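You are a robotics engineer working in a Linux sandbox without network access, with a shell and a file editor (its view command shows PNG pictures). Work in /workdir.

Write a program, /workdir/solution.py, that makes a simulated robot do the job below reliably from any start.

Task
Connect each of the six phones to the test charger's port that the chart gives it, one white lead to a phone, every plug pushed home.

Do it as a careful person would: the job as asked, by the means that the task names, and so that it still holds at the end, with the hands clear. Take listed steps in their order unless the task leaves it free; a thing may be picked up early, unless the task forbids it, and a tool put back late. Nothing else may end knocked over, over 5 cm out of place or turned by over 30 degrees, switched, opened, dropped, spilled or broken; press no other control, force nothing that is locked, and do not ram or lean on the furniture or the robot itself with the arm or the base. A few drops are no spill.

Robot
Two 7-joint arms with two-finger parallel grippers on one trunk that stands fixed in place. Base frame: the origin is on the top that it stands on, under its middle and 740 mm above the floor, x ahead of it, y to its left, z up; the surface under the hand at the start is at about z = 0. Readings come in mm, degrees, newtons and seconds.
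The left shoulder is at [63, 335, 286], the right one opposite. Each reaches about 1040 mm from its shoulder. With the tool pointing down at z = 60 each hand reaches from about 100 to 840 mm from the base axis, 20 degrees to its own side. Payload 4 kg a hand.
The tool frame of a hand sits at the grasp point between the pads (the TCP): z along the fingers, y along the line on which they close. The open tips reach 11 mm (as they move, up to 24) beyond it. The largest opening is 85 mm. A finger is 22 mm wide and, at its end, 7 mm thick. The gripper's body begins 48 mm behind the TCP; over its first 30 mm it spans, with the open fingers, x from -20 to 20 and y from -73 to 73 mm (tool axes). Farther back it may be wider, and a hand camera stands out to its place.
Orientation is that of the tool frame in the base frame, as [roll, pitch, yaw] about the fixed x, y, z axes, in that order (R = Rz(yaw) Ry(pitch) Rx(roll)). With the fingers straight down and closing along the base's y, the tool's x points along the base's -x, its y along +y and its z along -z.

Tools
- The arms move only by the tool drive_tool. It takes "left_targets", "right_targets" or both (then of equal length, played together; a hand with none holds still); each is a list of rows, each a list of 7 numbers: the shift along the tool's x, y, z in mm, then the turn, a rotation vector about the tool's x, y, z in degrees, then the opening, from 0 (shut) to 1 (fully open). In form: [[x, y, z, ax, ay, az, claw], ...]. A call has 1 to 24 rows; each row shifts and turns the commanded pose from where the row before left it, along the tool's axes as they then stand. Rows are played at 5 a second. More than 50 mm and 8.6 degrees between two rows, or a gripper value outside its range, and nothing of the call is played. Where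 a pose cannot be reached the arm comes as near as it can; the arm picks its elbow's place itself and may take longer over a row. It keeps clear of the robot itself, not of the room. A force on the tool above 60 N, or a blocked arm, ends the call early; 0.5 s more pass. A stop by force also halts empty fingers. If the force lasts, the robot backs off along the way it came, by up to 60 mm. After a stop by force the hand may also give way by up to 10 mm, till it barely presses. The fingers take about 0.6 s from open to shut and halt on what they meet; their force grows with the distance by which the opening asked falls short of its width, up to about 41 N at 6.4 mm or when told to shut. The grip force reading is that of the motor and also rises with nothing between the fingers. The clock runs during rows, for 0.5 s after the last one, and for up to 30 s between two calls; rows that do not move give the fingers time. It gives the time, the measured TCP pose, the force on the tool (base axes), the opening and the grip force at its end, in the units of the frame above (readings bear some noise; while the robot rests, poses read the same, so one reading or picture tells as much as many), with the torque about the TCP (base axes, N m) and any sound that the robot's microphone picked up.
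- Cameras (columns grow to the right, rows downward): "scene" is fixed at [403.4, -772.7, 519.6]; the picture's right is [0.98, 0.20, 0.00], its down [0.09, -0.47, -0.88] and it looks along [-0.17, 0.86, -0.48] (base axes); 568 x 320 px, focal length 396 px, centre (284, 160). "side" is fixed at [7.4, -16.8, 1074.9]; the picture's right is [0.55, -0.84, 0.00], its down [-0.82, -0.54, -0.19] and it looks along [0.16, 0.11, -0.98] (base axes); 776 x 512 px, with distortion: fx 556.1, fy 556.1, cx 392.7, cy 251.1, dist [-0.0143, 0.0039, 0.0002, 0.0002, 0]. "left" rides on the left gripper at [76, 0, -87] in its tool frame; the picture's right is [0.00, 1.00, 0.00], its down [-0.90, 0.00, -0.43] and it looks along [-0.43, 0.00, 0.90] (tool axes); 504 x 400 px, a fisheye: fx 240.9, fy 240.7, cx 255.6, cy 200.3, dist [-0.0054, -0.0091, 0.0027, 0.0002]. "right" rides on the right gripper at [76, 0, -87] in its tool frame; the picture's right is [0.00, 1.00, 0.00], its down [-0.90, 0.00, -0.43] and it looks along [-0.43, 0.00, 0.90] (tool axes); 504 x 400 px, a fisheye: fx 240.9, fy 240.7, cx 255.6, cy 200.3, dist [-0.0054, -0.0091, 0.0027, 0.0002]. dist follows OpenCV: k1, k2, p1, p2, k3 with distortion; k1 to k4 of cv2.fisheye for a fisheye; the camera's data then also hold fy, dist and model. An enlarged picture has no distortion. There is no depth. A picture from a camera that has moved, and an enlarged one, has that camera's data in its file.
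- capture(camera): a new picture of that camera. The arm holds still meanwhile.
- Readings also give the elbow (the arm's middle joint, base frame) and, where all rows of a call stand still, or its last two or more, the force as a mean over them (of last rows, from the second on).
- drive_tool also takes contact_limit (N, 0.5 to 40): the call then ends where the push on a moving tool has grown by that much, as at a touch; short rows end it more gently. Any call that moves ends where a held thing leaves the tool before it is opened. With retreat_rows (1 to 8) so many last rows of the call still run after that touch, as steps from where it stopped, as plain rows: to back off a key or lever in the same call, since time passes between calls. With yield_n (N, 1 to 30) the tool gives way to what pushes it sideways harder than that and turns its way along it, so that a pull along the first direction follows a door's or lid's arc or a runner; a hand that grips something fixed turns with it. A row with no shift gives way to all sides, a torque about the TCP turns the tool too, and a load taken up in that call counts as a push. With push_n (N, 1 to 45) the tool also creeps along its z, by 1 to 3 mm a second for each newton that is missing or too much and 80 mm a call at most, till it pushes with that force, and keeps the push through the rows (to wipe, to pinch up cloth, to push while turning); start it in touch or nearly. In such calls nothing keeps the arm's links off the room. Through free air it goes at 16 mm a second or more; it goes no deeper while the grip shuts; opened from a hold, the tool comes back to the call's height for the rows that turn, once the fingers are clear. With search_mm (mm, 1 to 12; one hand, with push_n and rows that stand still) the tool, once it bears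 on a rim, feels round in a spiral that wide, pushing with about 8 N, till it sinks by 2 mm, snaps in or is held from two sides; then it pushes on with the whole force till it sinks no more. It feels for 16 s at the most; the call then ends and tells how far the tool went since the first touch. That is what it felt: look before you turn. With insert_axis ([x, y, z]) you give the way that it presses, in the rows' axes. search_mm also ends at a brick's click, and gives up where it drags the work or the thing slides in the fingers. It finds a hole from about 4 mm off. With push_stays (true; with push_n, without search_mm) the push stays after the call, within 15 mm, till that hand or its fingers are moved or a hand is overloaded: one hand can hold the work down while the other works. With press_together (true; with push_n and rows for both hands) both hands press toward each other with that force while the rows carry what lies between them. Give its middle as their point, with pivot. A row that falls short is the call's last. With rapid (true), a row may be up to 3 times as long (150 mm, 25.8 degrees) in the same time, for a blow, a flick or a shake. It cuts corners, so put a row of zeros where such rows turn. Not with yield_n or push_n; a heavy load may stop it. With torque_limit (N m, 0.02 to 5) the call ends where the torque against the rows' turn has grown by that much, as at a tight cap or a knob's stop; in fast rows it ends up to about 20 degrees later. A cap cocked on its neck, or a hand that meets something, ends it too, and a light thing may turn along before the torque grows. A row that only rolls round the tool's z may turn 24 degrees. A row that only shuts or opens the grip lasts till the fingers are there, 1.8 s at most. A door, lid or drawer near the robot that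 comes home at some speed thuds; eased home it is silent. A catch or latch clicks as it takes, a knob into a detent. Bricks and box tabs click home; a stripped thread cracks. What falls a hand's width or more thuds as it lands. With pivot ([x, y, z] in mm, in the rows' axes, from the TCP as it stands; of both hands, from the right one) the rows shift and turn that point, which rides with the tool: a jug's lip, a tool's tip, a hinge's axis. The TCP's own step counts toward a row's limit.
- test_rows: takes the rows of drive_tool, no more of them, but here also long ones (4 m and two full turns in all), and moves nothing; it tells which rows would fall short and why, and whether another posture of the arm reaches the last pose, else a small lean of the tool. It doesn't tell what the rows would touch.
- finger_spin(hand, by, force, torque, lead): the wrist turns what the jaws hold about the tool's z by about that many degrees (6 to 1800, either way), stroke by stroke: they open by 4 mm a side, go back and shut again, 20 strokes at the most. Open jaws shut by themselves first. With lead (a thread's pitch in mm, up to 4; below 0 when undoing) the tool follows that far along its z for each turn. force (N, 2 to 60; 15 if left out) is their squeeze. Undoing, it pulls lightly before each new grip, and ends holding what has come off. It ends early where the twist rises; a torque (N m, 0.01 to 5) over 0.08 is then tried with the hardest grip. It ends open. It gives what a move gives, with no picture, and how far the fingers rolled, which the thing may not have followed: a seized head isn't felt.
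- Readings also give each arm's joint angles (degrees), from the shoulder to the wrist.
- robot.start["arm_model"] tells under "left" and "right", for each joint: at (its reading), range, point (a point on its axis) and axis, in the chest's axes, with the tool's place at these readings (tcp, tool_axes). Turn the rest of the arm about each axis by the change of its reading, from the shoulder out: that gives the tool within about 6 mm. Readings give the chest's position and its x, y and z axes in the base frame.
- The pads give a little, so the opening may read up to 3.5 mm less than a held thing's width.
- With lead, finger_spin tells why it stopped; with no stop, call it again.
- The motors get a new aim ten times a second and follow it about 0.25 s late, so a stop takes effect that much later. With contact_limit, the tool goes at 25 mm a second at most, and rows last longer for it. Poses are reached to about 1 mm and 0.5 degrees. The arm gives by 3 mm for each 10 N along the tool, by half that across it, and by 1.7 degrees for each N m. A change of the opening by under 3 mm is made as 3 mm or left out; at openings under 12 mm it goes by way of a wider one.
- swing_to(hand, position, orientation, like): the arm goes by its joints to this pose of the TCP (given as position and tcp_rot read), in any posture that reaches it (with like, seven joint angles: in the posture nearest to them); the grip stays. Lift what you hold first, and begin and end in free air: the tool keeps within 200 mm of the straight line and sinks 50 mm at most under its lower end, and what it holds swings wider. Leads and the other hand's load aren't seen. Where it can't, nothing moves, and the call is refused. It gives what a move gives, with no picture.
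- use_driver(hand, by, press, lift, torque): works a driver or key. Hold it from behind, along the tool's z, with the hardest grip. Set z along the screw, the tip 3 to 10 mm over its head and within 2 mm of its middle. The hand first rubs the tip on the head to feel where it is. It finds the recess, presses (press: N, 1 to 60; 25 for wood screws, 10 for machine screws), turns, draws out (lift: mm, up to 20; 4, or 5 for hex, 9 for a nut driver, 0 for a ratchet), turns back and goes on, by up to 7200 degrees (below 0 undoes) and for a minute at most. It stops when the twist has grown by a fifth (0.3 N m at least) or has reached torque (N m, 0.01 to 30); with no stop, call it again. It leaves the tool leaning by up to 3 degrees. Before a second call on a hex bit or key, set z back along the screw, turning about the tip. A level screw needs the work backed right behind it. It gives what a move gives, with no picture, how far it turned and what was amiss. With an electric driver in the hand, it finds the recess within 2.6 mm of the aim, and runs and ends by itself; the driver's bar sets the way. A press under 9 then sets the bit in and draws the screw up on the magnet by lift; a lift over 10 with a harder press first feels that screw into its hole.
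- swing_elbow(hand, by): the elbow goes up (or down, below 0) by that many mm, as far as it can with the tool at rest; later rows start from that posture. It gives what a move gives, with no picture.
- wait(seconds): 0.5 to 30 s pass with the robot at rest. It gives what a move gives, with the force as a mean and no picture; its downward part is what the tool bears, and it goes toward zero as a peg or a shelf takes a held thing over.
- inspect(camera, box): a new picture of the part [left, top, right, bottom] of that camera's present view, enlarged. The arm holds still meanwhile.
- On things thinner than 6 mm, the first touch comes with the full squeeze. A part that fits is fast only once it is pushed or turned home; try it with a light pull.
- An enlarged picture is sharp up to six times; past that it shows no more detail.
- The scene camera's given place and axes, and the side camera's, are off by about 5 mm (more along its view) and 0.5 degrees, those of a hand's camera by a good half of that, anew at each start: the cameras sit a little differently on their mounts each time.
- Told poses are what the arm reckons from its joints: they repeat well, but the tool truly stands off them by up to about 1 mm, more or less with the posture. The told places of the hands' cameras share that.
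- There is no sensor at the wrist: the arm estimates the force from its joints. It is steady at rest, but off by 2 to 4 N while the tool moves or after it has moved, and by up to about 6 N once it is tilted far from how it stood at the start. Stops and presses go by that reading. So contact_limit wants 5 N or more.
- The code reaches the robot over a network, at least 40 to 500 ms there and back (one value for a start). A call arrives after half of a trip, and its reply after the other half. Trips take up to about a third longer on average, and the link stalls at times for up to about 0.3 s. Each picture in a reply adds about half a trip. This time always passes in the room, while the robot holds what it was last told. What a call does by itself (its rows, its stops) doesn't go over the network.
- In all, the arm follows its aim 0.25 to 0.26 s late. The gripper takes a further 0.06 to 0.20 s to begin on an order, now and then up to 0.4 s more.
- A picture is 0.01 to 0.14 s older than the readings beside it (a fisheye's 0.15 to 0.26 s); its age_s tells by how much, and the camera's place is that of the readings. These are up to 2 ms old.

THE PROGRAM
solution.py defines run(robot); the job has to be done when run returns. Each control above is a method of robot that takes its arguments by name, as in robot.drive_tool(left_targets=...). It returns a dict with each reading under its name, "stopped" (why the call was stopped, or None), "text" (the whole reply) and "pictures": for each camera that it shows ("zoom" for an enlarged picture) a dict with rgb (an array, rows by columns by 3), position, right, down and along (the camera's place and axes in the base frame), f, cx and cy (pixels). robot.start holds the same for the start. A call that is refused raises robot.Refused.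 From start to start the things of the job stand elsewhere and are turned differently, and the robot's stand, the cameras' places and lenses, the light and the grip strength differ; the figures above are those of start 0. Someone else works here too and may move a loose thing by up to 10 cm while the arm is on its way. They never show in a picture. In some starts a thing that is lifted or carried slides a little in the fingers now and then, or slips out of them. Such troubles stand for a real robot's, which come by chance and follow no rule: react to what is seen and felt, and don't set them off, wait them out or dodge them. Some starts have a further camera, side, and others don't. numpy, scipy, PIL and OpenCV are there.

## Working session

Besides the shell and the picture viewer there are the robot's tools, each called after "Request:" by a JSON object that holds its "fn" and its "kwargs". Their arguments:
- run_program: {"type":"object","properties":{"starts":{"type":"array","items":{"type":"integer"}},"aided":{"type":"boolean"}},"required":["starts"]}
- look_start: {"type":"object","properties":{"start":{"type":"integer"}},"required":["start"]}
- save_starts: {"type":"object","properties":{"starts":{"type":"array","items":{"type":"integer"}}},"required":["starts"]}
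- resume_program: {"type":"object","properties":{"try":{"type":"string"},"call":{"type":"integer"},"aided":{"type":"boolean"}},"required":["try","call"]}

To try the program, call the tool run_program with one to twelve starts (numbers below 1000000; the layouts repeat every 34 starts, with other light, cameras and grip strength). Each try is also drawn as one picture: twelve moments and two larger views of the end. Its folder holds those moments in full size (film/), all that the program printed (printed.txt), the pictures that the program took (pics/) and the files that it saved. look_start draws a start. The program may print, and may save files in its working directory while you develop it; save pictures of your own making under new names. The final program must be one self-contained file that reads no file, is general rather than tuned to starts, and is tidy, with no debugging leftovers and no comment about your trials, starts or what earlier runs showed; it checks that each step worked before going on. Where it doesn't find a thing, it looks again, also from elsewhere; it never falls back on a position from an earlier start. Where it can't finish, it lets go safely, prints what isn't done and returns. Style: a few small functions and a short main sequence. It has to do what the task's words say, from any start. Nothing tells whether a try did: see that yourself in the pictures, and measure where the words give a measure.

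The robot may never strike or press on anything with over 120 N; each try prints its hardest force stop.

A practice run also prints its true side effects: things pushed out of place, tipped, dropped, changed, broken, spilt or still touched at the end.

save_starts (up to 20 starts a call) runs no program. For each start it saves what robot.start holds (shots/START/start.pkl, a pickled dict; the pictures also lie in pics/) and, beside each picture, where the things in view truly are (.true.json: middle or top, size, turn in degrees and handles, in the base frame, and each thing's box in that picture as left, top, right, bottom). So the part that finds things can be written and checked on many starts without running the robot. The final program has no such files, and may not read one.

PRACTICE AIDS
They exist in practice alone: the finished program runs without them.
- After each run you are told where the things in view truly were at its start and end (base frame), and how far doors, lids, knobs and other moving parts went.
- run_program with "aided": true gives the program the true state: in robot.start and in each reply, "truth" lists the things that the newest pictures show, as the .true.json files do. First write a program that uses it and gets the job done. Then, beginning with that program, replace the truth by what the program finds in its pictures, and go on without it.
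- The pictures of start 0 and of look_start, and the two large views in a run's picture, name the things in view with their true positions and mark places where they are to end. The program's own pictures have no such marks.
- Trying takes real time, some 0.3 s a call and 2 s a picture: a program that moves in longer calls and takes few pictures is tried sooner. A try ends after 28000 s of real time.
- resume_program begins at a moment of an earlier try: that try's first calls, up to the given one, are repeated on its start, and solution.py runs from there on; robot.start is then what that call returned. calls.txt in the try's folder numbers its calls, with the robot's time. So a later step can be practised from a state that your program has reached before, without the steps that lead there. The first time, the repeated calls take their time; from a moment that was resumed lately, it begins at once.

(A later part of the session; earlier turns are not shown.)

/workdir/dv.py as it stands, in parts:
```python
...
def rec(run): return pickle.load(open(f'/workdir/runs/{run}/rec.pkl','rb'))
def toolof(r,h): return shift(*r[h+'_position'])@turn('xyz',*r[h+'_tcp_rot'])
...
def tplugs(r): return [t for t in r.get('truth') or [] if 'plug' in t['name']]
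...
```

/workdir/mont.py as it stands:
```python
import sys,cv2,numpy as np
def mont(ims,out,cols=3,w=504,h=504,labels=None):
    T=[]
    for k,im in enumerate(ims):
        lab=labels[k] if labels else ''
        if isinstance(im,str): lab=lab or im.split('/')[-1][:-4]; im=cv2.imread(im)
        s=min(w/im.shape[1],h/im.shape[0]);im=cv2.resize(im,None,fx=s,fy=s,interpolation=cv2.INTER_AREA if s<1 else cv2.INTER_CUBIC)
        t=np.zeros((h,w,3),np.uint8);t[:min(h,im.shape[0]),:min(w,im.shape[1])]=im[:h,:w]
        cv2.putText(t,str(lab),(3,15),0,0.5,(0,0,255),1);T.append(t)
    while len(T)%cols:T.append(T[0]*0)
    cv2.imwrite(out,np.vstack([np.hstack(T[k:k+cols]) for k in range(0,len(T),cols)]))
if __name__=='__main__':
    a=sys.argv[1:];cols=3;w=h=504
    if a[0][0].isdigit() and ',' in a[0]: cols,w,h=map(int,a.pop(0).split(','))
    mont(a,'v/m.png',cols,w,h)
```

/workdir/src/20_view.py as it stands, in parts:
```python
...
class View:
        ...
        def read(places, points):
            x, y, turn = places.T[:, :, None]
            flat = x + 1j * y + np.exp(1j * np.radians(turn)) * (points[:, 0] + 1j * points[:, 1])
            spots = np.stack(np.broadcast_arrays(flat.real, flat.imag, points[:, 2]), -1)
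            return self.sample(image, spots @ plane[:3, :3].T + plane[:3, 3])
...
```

View /workdir/v/m.png

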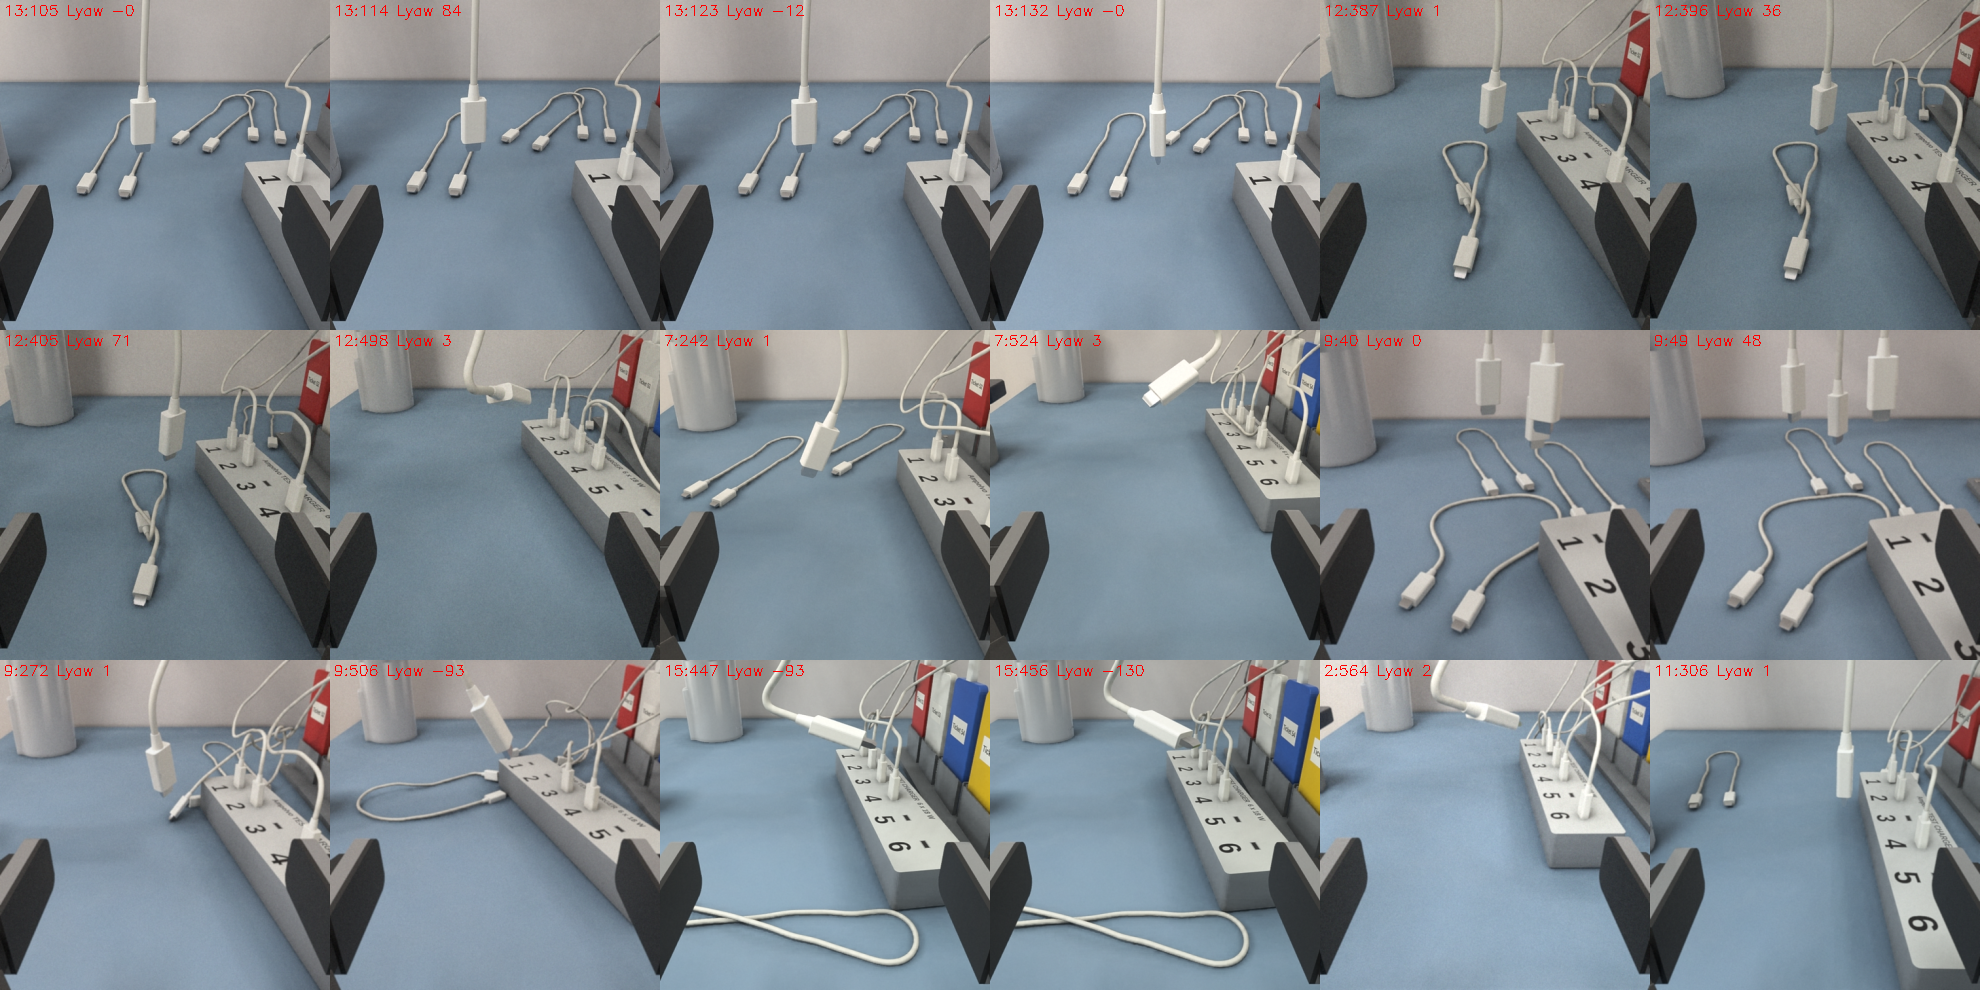

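```bash
cd /workdir && python3 - <<'E'
exec(open('dv.py').read())
for run,a,b in (('020_start13',92,136),('020_start12',378,426)):
    R=rec(run);last=None
    for r in R:
        if 'left_position' in r: last=r
        if a<=r['n']<=b and r['name'] in('inspect','swing_to'):
            P=[(t['centre'],t['yaw'],t['tilt']) for t in tplugs(r) if t['centre'][2]>70 and t['centre'][0]<380]
            if r['name']=='swing_to' and r['args']['hand']=='right': continue
            T=toolof(last,'left')
            print(r['n'],r['name'][:5],round(last['clock']),T[:3,3].round(),round(np.degrees(np.arctan2(T[1,0],T[0,0]))),P if r['name']=='inspect' else '')
E
```

```text
92 inspe 204 [266. 184. 548.] -90 [([266.0, 159.0, 454.0], -180.0, 31), ([253.0, 208.0, 125.0], 15.0, 2)]
99 swing 226 [305. 201. 470.] 0 
102 inspe 232 [305. 201. 470.] 0 [([303.0, 201.0, 446.0], -91.0, 1), ([253.0, 208.0, 125.0], 15.0, 2)]
105 inspe 235 [305. 201. 470.] 0 [([303.0, 201.0, 446.0], -91.0, 1), ([253.0, 208.0, 125.0], 15.0, 2)]
108 swing 245 [269. 241. 470.] 84 
111 inspe 251 [269. 241. 470.] 84 [([269.0, 239.0, 445.0], -7.0, 1), ([253.0, 208.0, 125.0], 15.0, 2)]
114 inspe 254 [269. 241. 470.] 84 [([269.0, 239.0, 445.0], -7.0, 1), ([253.0, 208.0, 125.0], 15.0, 2)]
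117 swing 264 [304. 192. 470.] -12 
120 inspe 270 [304. 192. 470.] -12 [([302.0, 193.0, 445.0], -102.0, 1), ([253.0, 208.0, 125.0], 15.0, 2)]
123 inspe 272 [304. 192. 470.] -12 [([302.0, 193.0, 445.0], -102.0, 1), ([253.0, 208.0, 125.0], 15.0, 2)]
126 swing 279 [305. 201. 470.] 0 
129 inspe 285 [305. 201. 470.] 0 [([304.0, 201.0, 446.0], -90.0, 1), ([266.0, 199.0, 124.0], 94.0, 1)]
132 inspe 288 [305. 201. 470.] 0 [([304.0, 201.0, 446.0], -90.0, 1), ([266.0, 199.0, 124.0], 94.0, 1)]
381 swing 971 [305. -86. 470.] 1 
384 inspe 978 [305. -86. 470.] 1 [([309.0, -92.0, 448.0], 88.0, 19), ([271.0, -71.0, 132.0], -138.0, 10)]
387 inspe 982 [305. -86. 470.] 1 [([309.0, -92.0, 448.0], 88.0, 19), ([271.0, -72.0, 131.0], -138.0, 10)]
390 swing 991 [298. -62. 470.] 36 
393 inspe 998 [298. -63. 470.] 36 [([301.0, -68.0, 448.0], 125.0, 16), ([271.0, -72.0, 131.0], -138.0, 10)]
396 inspe 1002 [298. -63. 470.] 36 [([301.0, -67.0, 448.0], 125.0, 16), ([271.0, -72.0, 131.0], -138.0, 10)]
399 swing 1012 [278. -47. 470.] 71 
402 inspe 1019 [278. -48. 470.] 71 [([280.0, -51.0, 447.0], 162.0, 12), ([271.0, -72.0, 131.0], -138.0, 10)]
405 inspe 1023 [278. -48. 470.] 71 [([280.0, -51.0, 447.0], 162.0, 12), ([271.0, -72.0, 131.0], -138.0, 10)]
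408 swing 1035 [305. -86. 470.] 2 
411 inspe 1042 [305. -85. 470.] 2 [([308.0, -92.0, 449.0], 89.0, 19), ([271.0, -72.0, 131.0], -138.0, 10)]
414 inspe 1045 [305. -86. 470.] 2 [([308.0, -92.0, 449.0], 89.0, 19), ([271.0, -72.0, 131.0], -138.0, 10)]
417 swing 1054 [298. -62. 470.] 36 
420 inspe 1062 [298. -62. 470.] 35 [([301.0, -68.0, 448.0], 126.0, 15), ([271.0, -72.0, 131.0], -106.0, 9)]
423 inspe 1065 [298. -62. 470.] 35 [([301.0, -67.0, 448.0], 126.0, 15), ([271.0, -72.0, 131.0], -106.0, 9)]
```

```bash
cd /workdir && ls && wc -l src/*.py && cat src/10_head.py src/15_pose.py
```

```text
__pycache__
a1.py
a2.py
a3.py
a4.py
allfake.sh
build.py
dance.py
dev_tail.py
dv.py
emu.py
fake.py
fake_eyes.py
k0.py
k1.py
lg.sh
lib0.py
m1.py
mont.py
pics
runs
sheet.py
shots
solution.py
src
src_019
st.py
start0
t1.py
tcal.py
tg.py
tpick.py
tpl.py
tplan.py
truth.py
tst.py
v
x1.py
   23 src/10_head.py
   41 src/15_pose.py
  233 src/20_view.py
  168 src/30_arm.py
  116 src/40_robot.py
  383 src/50_job.py
  964 total
"""Connects each phone to the charger port that the chart gives it.

A lead lies flat, but its plugs go in upright.  So the right hand takes a plug
across its front and passes it to the left hand, which takes it from behind and
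plugs it in.  The lead's other plug is caught while it hangs from the left hand.

Lengths are in mm and angles in degrees.  Poses are 4 x 4 matrices.  A plug's
frame lies in the middle of its body, with z toward its tip and y across its width.
"""
import warnings

import cv2
import numpy as np
from scipy.optimize import linear_sum_assignment
from scipy.spatial.transform import Rotation

warnings.filterwarnings("ignore", "Gimbal lock")

LEFT, RIGHT = "left", "right"

# Offsets from the middle of their row, from left to right, which is from port 1 to port 6.
PORTS, PHONES, COLUMNS = (pitch * np.linspace(2.5, -2.5, 6) for pitch in (42, 80, 67.5))
CHARGER_TOP, PHONE_TOP = 38.5, 146.5


# ---------------------------------------------------------------- poses

def shift(x=0, y=0, z=0):
    matrix = np.eye(4)
    matrix[:3, 3] = x, y, z
    return matrix


def turn(axes, *angles):
    matrix = np.eye(4)
    matrix[:3, :3] = Rotation.from_euler(axes, angles if len(angles) > 1 else angles[0], degrees=True).as_matrix()
    return matrix


def pose(x, y, z, yaw, pitch=0):
    """A hand with its camera's side toward the bearing yaw, its fingers tilted from straight down toward that side."""
    return shift(x, y, z) @ turn("ZYX", yaw, -pitch, 180)


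def steps(start, goals, stride=40):
    """Poses in straight lines from start through the goals, near enough together for one row each."""
    path = []
    for goal in goals:
        way = goal[:3, 3] - start[:3, 3]
        twist = Rotation.from_matrix(start[:3, :3].T @ goal[:3, :3]).as_rotvec()
        count = int(np.ceil(max(np.linalg.norm(way) / stride, np.degrees(np.linalg.norm(twist)) / 7, 1e-3)))
        for part in np.arange(1, count + 1) / count:
            path.append(shift(*way * part) @ start)
            path[-1][:3, :3] = start[:3, :3] @ Rotation.from_rotvec(twist * part).as_matrix()
        start = goal
    return path


def grid(*ranges):
    return np.stack(np.meshgrid(*ranges, indexing="ij"), -1).reshape(-1, len(ranges)).astype(float)


def above(place, height):
    return shift(z=height) @ place
```

```bash
cd /workdir && cat src/50_job.py
```

```text
# ---------------------------------------------------------------- finding the way about

LANE = 265  # the x of the free strip before the charger, where the hands meet
DEPOT = [235, 40, 90]  # where a lead is laid down for the right hand: x, y and the turn of its plug


def survey(bench):
    """Finds the phones, the charger, and which phone the chart gives each port."""
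    bench.left.park()
    y = 100
    for other in (100, 0, 200, 250, 50):
        bench.right.swing(pose(330, y, 300, 180, -42))
        view = bench.right.look()
        phones, phones_fit, colours = find_phones(view)
        chart_fit, chart = find_chart(view, phones)
        charger, charger_fit = find_charger(view, phones - [100, 0, 0])
        note("survey", phones, phones_fit, chart_fit, charger, charger_fit)
        middle = min(phones[1], 250)
        if abs(middle - y) < 60 and phones_fit > 1.3 and chart_fit > 0.6 and charger_fit > 1.1:
            bench.phones, bench.charger = phones, charger
            bench.pairs = bench.pairs or list(pair_up(chart, colours))
            return
        y = middle if abs(middle - y) >= 60 else other
    raise Trouble("the phones, the chart and the charger were not all found")


def lookouts(bench):
    """Arms and poses from which the table is searched for leads."""
    left, right, y = bench.left, bench.right, bench.phones[1]
    return [(right, pose(230, y - 190, 220, -90)), (right, pose(230, min(y + 190, 260), 220, 90)),
            (left, pose(280, y + 190, 260, 0)), (right, pose(260, min(y, 200), 260, 0)),
            (right, pose(330, -150, 260, -90, 10)), (left, pose(300, y + 130, 260, -90, -25))]


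def calibrate(arm):
    """Corrects the place of a hand's camera, by a look at its shut fingers over the bare table."""
    arm.swing(next(spot for owner, spot in lookouts(arm.bench) if owner is arm))
    arm.set_claw(0)
    error, fit = camera_error(arm.look([196, 195, 316, 315]), arm.tool)
    note("calibrate", arm.side, error, fit)
    if fit > 3:
        arm.mount = shift(*error) @ arm.mount


def loose_plugs(bench, view, reach):
    """The plugs on the table near the middle of a view, as rows of x, y, the turn of the tip, and a rank.

    A finished cord bows to the left, away from the free sockets, if the phone gets the plug that lay to the left of
    its twin.  Such plugs have the lowest rank; plugs that the fingers have missed before have the highest.
    """
    x, y = view.position[:2]
    ranges = (max(x - reach, 20), min(x + reach, bench.phones[0] + 30)), (y - reach, y + reach)
    plugs = find_plugs(view, shift(z=4), ranges)
    for plug in plugs:
        twin = (shift(*plug[:2]) @ turn("Z", plug[2]) @ [0, -42, 0, 1])[:2]
        plug[3] = 2 * sum(np.linalg.norm(plug[:2] - missed) < 15 for missed in bench.missed)
        plug[3] += not any(alike(other, [*twin, plug[2]], 8, 12) for other in plugs)
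    return plugs


def alike(plug, other, distance, angle):
    return np.linalg.norm(plug[:2] - other[:2]) < distance and abs((plug[2] - other[2] + 180) % 360 - 180) < angle


def search(arm, spot, reach=300):
    """The loose plugs that a hand sees from a pose."""
    arm.other.park()
    arm.set_claw(1)
    arm.swing(spot)
    plugs = loose_plugs(arm.bench, arm.look(), reach)
    note("plugs", arm.side, plugs)
    arm.bench.left.park()
    return plugs


# ---------------------------------------------------------------- taking a lead from the table

WIDE, THICK = 13, 8  # a plug's body
AJAR = 0.38  # an opening that leaves some room on either side of a plug


def grasp(arm, *widths):
    """Shuts the fingers.  Unless they meet one of these widths, they open again and the hand backs off."""
    arm.set_claw(0)
    note("closed", arm.side, arm.read("opening"))
    if any(-1.1 < arm.read("opening") - width < 0.7 for width in widths):
        return True
    arm.set_claw(AJAR)
    arm.drive(arm.tool @ shift(z=-60))
    return False


def lift_path(arm, plug, ahead=14, flip=0, tilt=0, skew=0):
    """Down to a plug and up with it.  The grip lies ahead of its middle; flip and skew turn the hand, tilt leans it."""
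    grip = (shift(*plug[:2]) @ pose(0, 0, 0, plug[2] + 180) @ shift(-ahead) @ turn("ZY", flip + skew, tilt)
            @ shift(11 * np.sign(tilt), 0, -24.3))
    inward = np.clip([LANE, SHOULDER[arm.side][1] * 0.4 + 115] - grip[:2, 3], -120, 120)
    return [above(grip, 60), grip, above(grip, 100), within_reach(arm.side, shift(*inward, 380) @ grip)]


def lay_path(arm, style):
    """Down with a hanging lead, so that its cord trails behind its plug, and up again."""
    down = above(lift_path(arm, DEPOT, *style[:3])[1], 2 if style else 22)
    return [within_reach(arm.side, shift(0, -200, 390) @ down), shift(0, -50, 40) @ down, down, above(down, 100)]


def easiest(arm, plugs, styles):
    """The plug and the style of grip with the lowest rank that leave the arm most room, or None."""
    planner = arm.planner()
    ways = [(min(planner.starts(lift_path(arm, plug, *style))[1], default=np.inf) + np.abs(style[2:]).sum()
             + 500 * plug[3], plug, style) for style in styles for plug in plugs]
    cost, *way = min(ways, key=lambda way: way[0], default=[np.inf])
    return way if cost < np.inf else None


def pick(arm, plug, style):
    """Lifts a lead clear of the table by a plug.  The fingers land where the table is bare, and slide up to it."""
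    arm.set_claw(AJAR)
    arm.swing(*lift_path(arm, plug, *style))
    view = arm.look()
    near = [other for other in loose_plugs(arm.bench, view, 150) if alike(other, plug, 15, 25)]
    note("pick", plug, near, style, *([run_up(view, near[0])] if near else []))
    arm.bench.missed.append(plug[:2])
    if not near:
        raise Trouble("the plug is no longer there")
    _, grip, *lift = lift_path(arm, near[0], *style)
    landing = grip if style else shift(*run_up(view, near[0])) @ grip
    arm.claw = AJAR if style else 0.26
    arm.drive(above(landing, 15))
    arm.drive(landing, grip, stride=8)
    if not grasp(arm, WIDE, THICK):
        raise Trouble("the fingers did not get the plug")
    arm.bench.missed.pop()
    arm.drive(*lift)


def lay_down(arm, style=()):
    arm.other.park()
    path = lay_path(arm, style)
    arm.swing(*path)
    arm.drive(*path[1:-1])
    arm.set_claw(AJAR)
    arm.drive(path[-1])


def fetch(bench, plugs):
    """Brings a lead that the right hand cannot take as it lies to where it can."""
    for arm in (bench.left, bench.right):
        arm.other.park()
        styles = [(*style, skew) for style in grid([0], [0, 180], [0, 20, -20, 35, -35])
                  if len(arm.planner().starts(lay_path(arm, tuple(style)))[0]) for skew in (0, 35, -35)]
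        if way := easiest(arm, plugs, styles):
            pick(arm, *way)
            return lay_down(arm, way[1])
    raise Trouble("no lead was found within reach")


def take_lead(bench, port):
    """Leaves a lead hanging from the right hand, which holds one plug across its front."""
    right, plugs = bench.right, []
    for count, (arm, spot) in enumerate(lookouts(bench), 1):
        plugs += search(arm, spot)
        way = easiest(right, plugs, [()])
        if way and way[0][3] == 0 or count >= 3 and any(plug[3] < 2 for plug in plugs):
            break
    if not way or way[0][3] >= 4:
        fetch(bench, plugs)
        way = easiest(right, search(right, pose(DEPOT[0], DEPOT[1] + 70, 160, -90), 90), [()])
    if not way:
        raise Trouble("the lead did not come to lie within reach")
    pick(right, *way)


# ---------------------------------------------------------------- from hand to hand

BEHIND = 23  # how far behind a plug's middle the left hand takes it
SEATED = 12  # how high a plug's middle stands over its socket when it is home
FINGERS = [196, 160, 316, 280]  # the part of a hand camera's picture that shows what lies between the fingers


def seated(arm, socket, yaw):
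    """The pose in which the left hand has its plug home in a socket."""
    return socket @ pose(0, 0, SEATED + BEHIND, yaw if arm.read("opening") > 10.5 else -90)


def take_over(bench, plug, *then):
    """The left hand takes the plug that the right hand holds, from behind; the cord slips in between its fingers."""
    left, right = bench.left, bench.right
    left.swing(plug @ shift(25, 0, -70 - BEHIND), plug @ shift(z=-BEHIND), *then)
    left.set_claw(0.42)
    seen, fit = locate_plug([left.look(FINGERS), right.look(FINGERS)], plug, (9, 10, 9))
    note("held by right", (np.linalg.inv(plug) @ seen)[:3, 3], fit)
    if fit > 0.3:
        plug = seen
    left.drive(*[plug @ shift(x, 0, z - BEHIND) for x, z in ((25, -70), (25, -20), (12, -6), (0, 0))], stride=20)
    if not grasp(left, WIDE, THICK):
        raise Trouble("the left hand did not get the plug")
    right.set_claw(AJAR)


def pass_first_plug(bench, port):
    right = bench.right
    give = pose(LANE, 160, 455, 90, 60) @ shift(-14, 0, -20)
    if not np.allclose(right.tool, give, atol=5):
        bench.left.park()
        right.swing(give, give @ shift(z=-90))
    take_over(bench, right.tool @ shift(14, 0, 20) @ turn("YZ", -90, 180))
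    right.drive(give @ shift(z=-90))


def catch_second_plug(bench, port):
    """Lets the lead hang from the left hand, turns it till its lower plug is square, and takes that with the right."""
    left, right = bench.left, bench.right
    home = seated(left, bench.phone(port), 0)
    spot = np.array([LANE, min(bench.phone(port)[1, 3], bench.port(port)[1, 3]) - 40, 125])
    grip = pose(*spot, 90, 90) @ shift(-14, 0, -15)
    looks = [grip @ shift(45, 60, -60), grip @ shift(10, 0, -55)]
    yaw = 0
    for _ in range(3):
        right.swing(pose(LANE + 60, min(spot[1], 160) - 200, 260, 90, 90), *looks, grip, grip @ shift(z=-180))
        hang = shift(*spot) @ turn("Z", yaw) @ shift(*-home[:3, 3]) @ home @ shift(40, 0, -345)
        left.swing(within_reach(LEFT, hang), shift(-60, 0, 60) @ home, above(home, 30), home)
        right.claw, views = 1, []
        for look, settling in zip(looks, (4, 0.5)):
            right.drive(look)
            bench.call("wait", seconds=settling)
            views.append(right.look([156, 120, 356, 320]))
        plug, twist, fit = locate_hanging(views, pose(*spot + [0, 5, 0], 0))
        note("hanging at", plug[:3, 3] - spot, twist, fit)
        if fit > 0.4 and abs(twist) < 30:
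            right.claw = AJAR
            right.drive(*[shift(*plug[:3, 3] - spot) @ grip @ shift(z=z) for z in (-45, 0)], stride=20)
            if grasp(right, THICK):
                return
        yaw = (yaw - twist + 90) % 180 - 90
        right.drive(looks[1] @ shift(z=-60))
    raise Trouble("the hanging plug was not caught")


def pass_second_plug(bench, port):
    right = bench.right
    home = bench.port(port) @ pose(0, 0, SEATED + BEHIND, 180)
    take_over(bench, pose(*(right.tool @ [14, 0, 15, 1])[:3], 180), above(home, 70), home)
    right.drive(right.tool @ shift(z=-180))


# ---------------------------------------------------------------- plugging in

TIP = 7  # the length of a plug's tip


def touch(arm, home):
    """Lowers the plug till it bears on something; returns how high over home the hand then is."""
    arm.drive(above(home, TIP - 6), contact_limit=6, may_stop=True)
    return arm.tool[2, 3] - home[2, 3]


def aim(arm, socket, yaw):
    """The pose that puts the held plug home, from a look at both, and a touch beside the socket for the plug's length."""
    arm.drive(above(seated(arm, socket, yaw), 30))
    view, tool = arm.look([214, 178, 298, 262]), arm.tool
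    socket, fit = find_socket(view, socket, 12)
    note("socket", socket[:3, 3], fit)
    if fit < 0.6:
        raise Trouble("the socket was not seen")

    def home(depth):
        held, fit = find_held(view, tool, depth, arm.read("opening") > 10.5)
        note("held", depth, held[0, 3], np.degrees(held[0, 2]), fit)
        return seated(arm, socket, yaw) @ shift(z=BEHIND) @ np.linalg.inv(held)

    beside = socket @ shift(y=-15) @ np.linalg.inv(socket) @ home(BEHIND)
    arm.drive(above(beside, TIP + 8))
    return home(BEHIND + touch(arm, beside) - TIP)


def plug_in(arm, socket, yaw):
    """Pushes the left hand's plug home, and lets go of it."""
    home = aim(arm, socket, yaw)
    arm.drive(above(arm.tool, 2), shift(*12 * socket[:3, 1]) @ above(home, TIP + 2), stride=10)  # brushes cords aside
    for error in (0, 1.5, -1.5, 3, -3):
        there = shift(*error * socket[:3, 0]) @ home
        arm.drive(above(arm.tool, max(home[2, 3] + TIP + 2 - arm.tool[2, 3], 0)), above(there, TIP + 2), stride=10)
        height = touch(arm, there)
        note("touch", error, (np.linalg.inv(home) @ arm.tool)[:3, 3])
        if height < TIP - 0.7:
            break
    for force in (14, 20, 26, 32, 38) if height < TIP - 0.7 else ():
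        reply = arm.bench.drive({arm: [arm.tool] * 4}, push_n=force, may_stop=True)
        note("pushed", force, (np.linalg.inv(home) @ arm.tool)[:3, 3], "snap" in reply["text"], reply["stopped"])
        if "snap" in reply["text"]:
            return home
    snap(arm)
    arm.drive(above(home, 30))
    raise Trouble("the plug did not go home")


def let_go(arm, home):
    arm.set_claw(AJAR)
    arm.drive(above(home, 30), within_reach(LEFT, above(home, 120)))


def plug_phone(bench, port):
    left = bench.left
    left.drive(shift(-60, 0, 60) @ seated(left, bench.phone(port), 0))
    home = plug_in(left, bench.phone(port), 0)
    bench.plugged[port] = 1
    let_go(left, home)


def plug_charger(bench, port):
    left = bench.left
    left.drive(above(seated(left, bench.port(port), 180), 70))
    charger, fit = find_charger(left.look(), bench.charger)
    note("charger", charger, fit)
    if fit > 1.2 and not alike(charger, bench.charger, 12, 5):
        bench.charger = charger
        left.drive(above(seated(left, bench.port(port), 180), 70))
    home = plug_in(left, bench.port(port), 180)
    bench.plugged[port] = 2
    let_go(left, home)
    overview(bench)


# ---------------------------------------------------------------- the job

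def start_over(bench, port):
    """Lays down a lead that is in no socket yet, and looks at the bench anew."""
    left, right = bench.left, bench.right
    if left.holds and right.holds:
        left.drive(within_reach(LEFT, shift(*right.tool[:3, 3] + [40, 0, 345] - left.tool[:3, 3]) @ left.tool))
        right.set_claw(AJAR)
        right.drive(right.tool @ shift(z=-180))
    for arm in (left, right):
        if arm.holds:
            lay_down(arm)
    survey(bench)


def regain_second_plug(bench, port):
    raise Trouble("the second plug was lost")


def next_step(bench, port):
    """The step that follows from what the hands hold."""
    left, right = bench.left.holds, bench.right.holds
    if bench.plugged[port]:
        return plug_charger if left else pass_second_plug if right else regain_second_plug
    if left:
        return plug_phone if right else catch_second_plug
    return pass_first_plug if right else take_lead


def connect(bench, port):
    failed = []
    while bench.plugged[port] < 2:
        step = next_step(bench, port)
        if not bench.plugged[port] and failed[-3:] == [step] * 3 and step is not take_lead:
            step = start_over
            failed.append(step)
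        try:
            step(bench, port)
        except (Trouble, bench.robot.Refused) as trouble:
            print(f"Port {port + 1}: {trouble}")
            note("TROUBLE", port + 1, step.__name__, trouble)
            failed.append(step)
            if len(failed) > 12 or step is regain_second_plug:
                raise


def run(robot):
    bench = Bench(robot)
    survey(bench)
    calibrate(bench.left)
    calibrate(bench.right)
    note(save_state(bench, 0))
    for port in sorted(range(6), key=lambda port: -min(bench.port(port)[1, 3], bench.phone(port)[1, 3])):
        connect(bench, port)
    bench.left.park()
    bench.right.park()
    note("ALL DONE")
```

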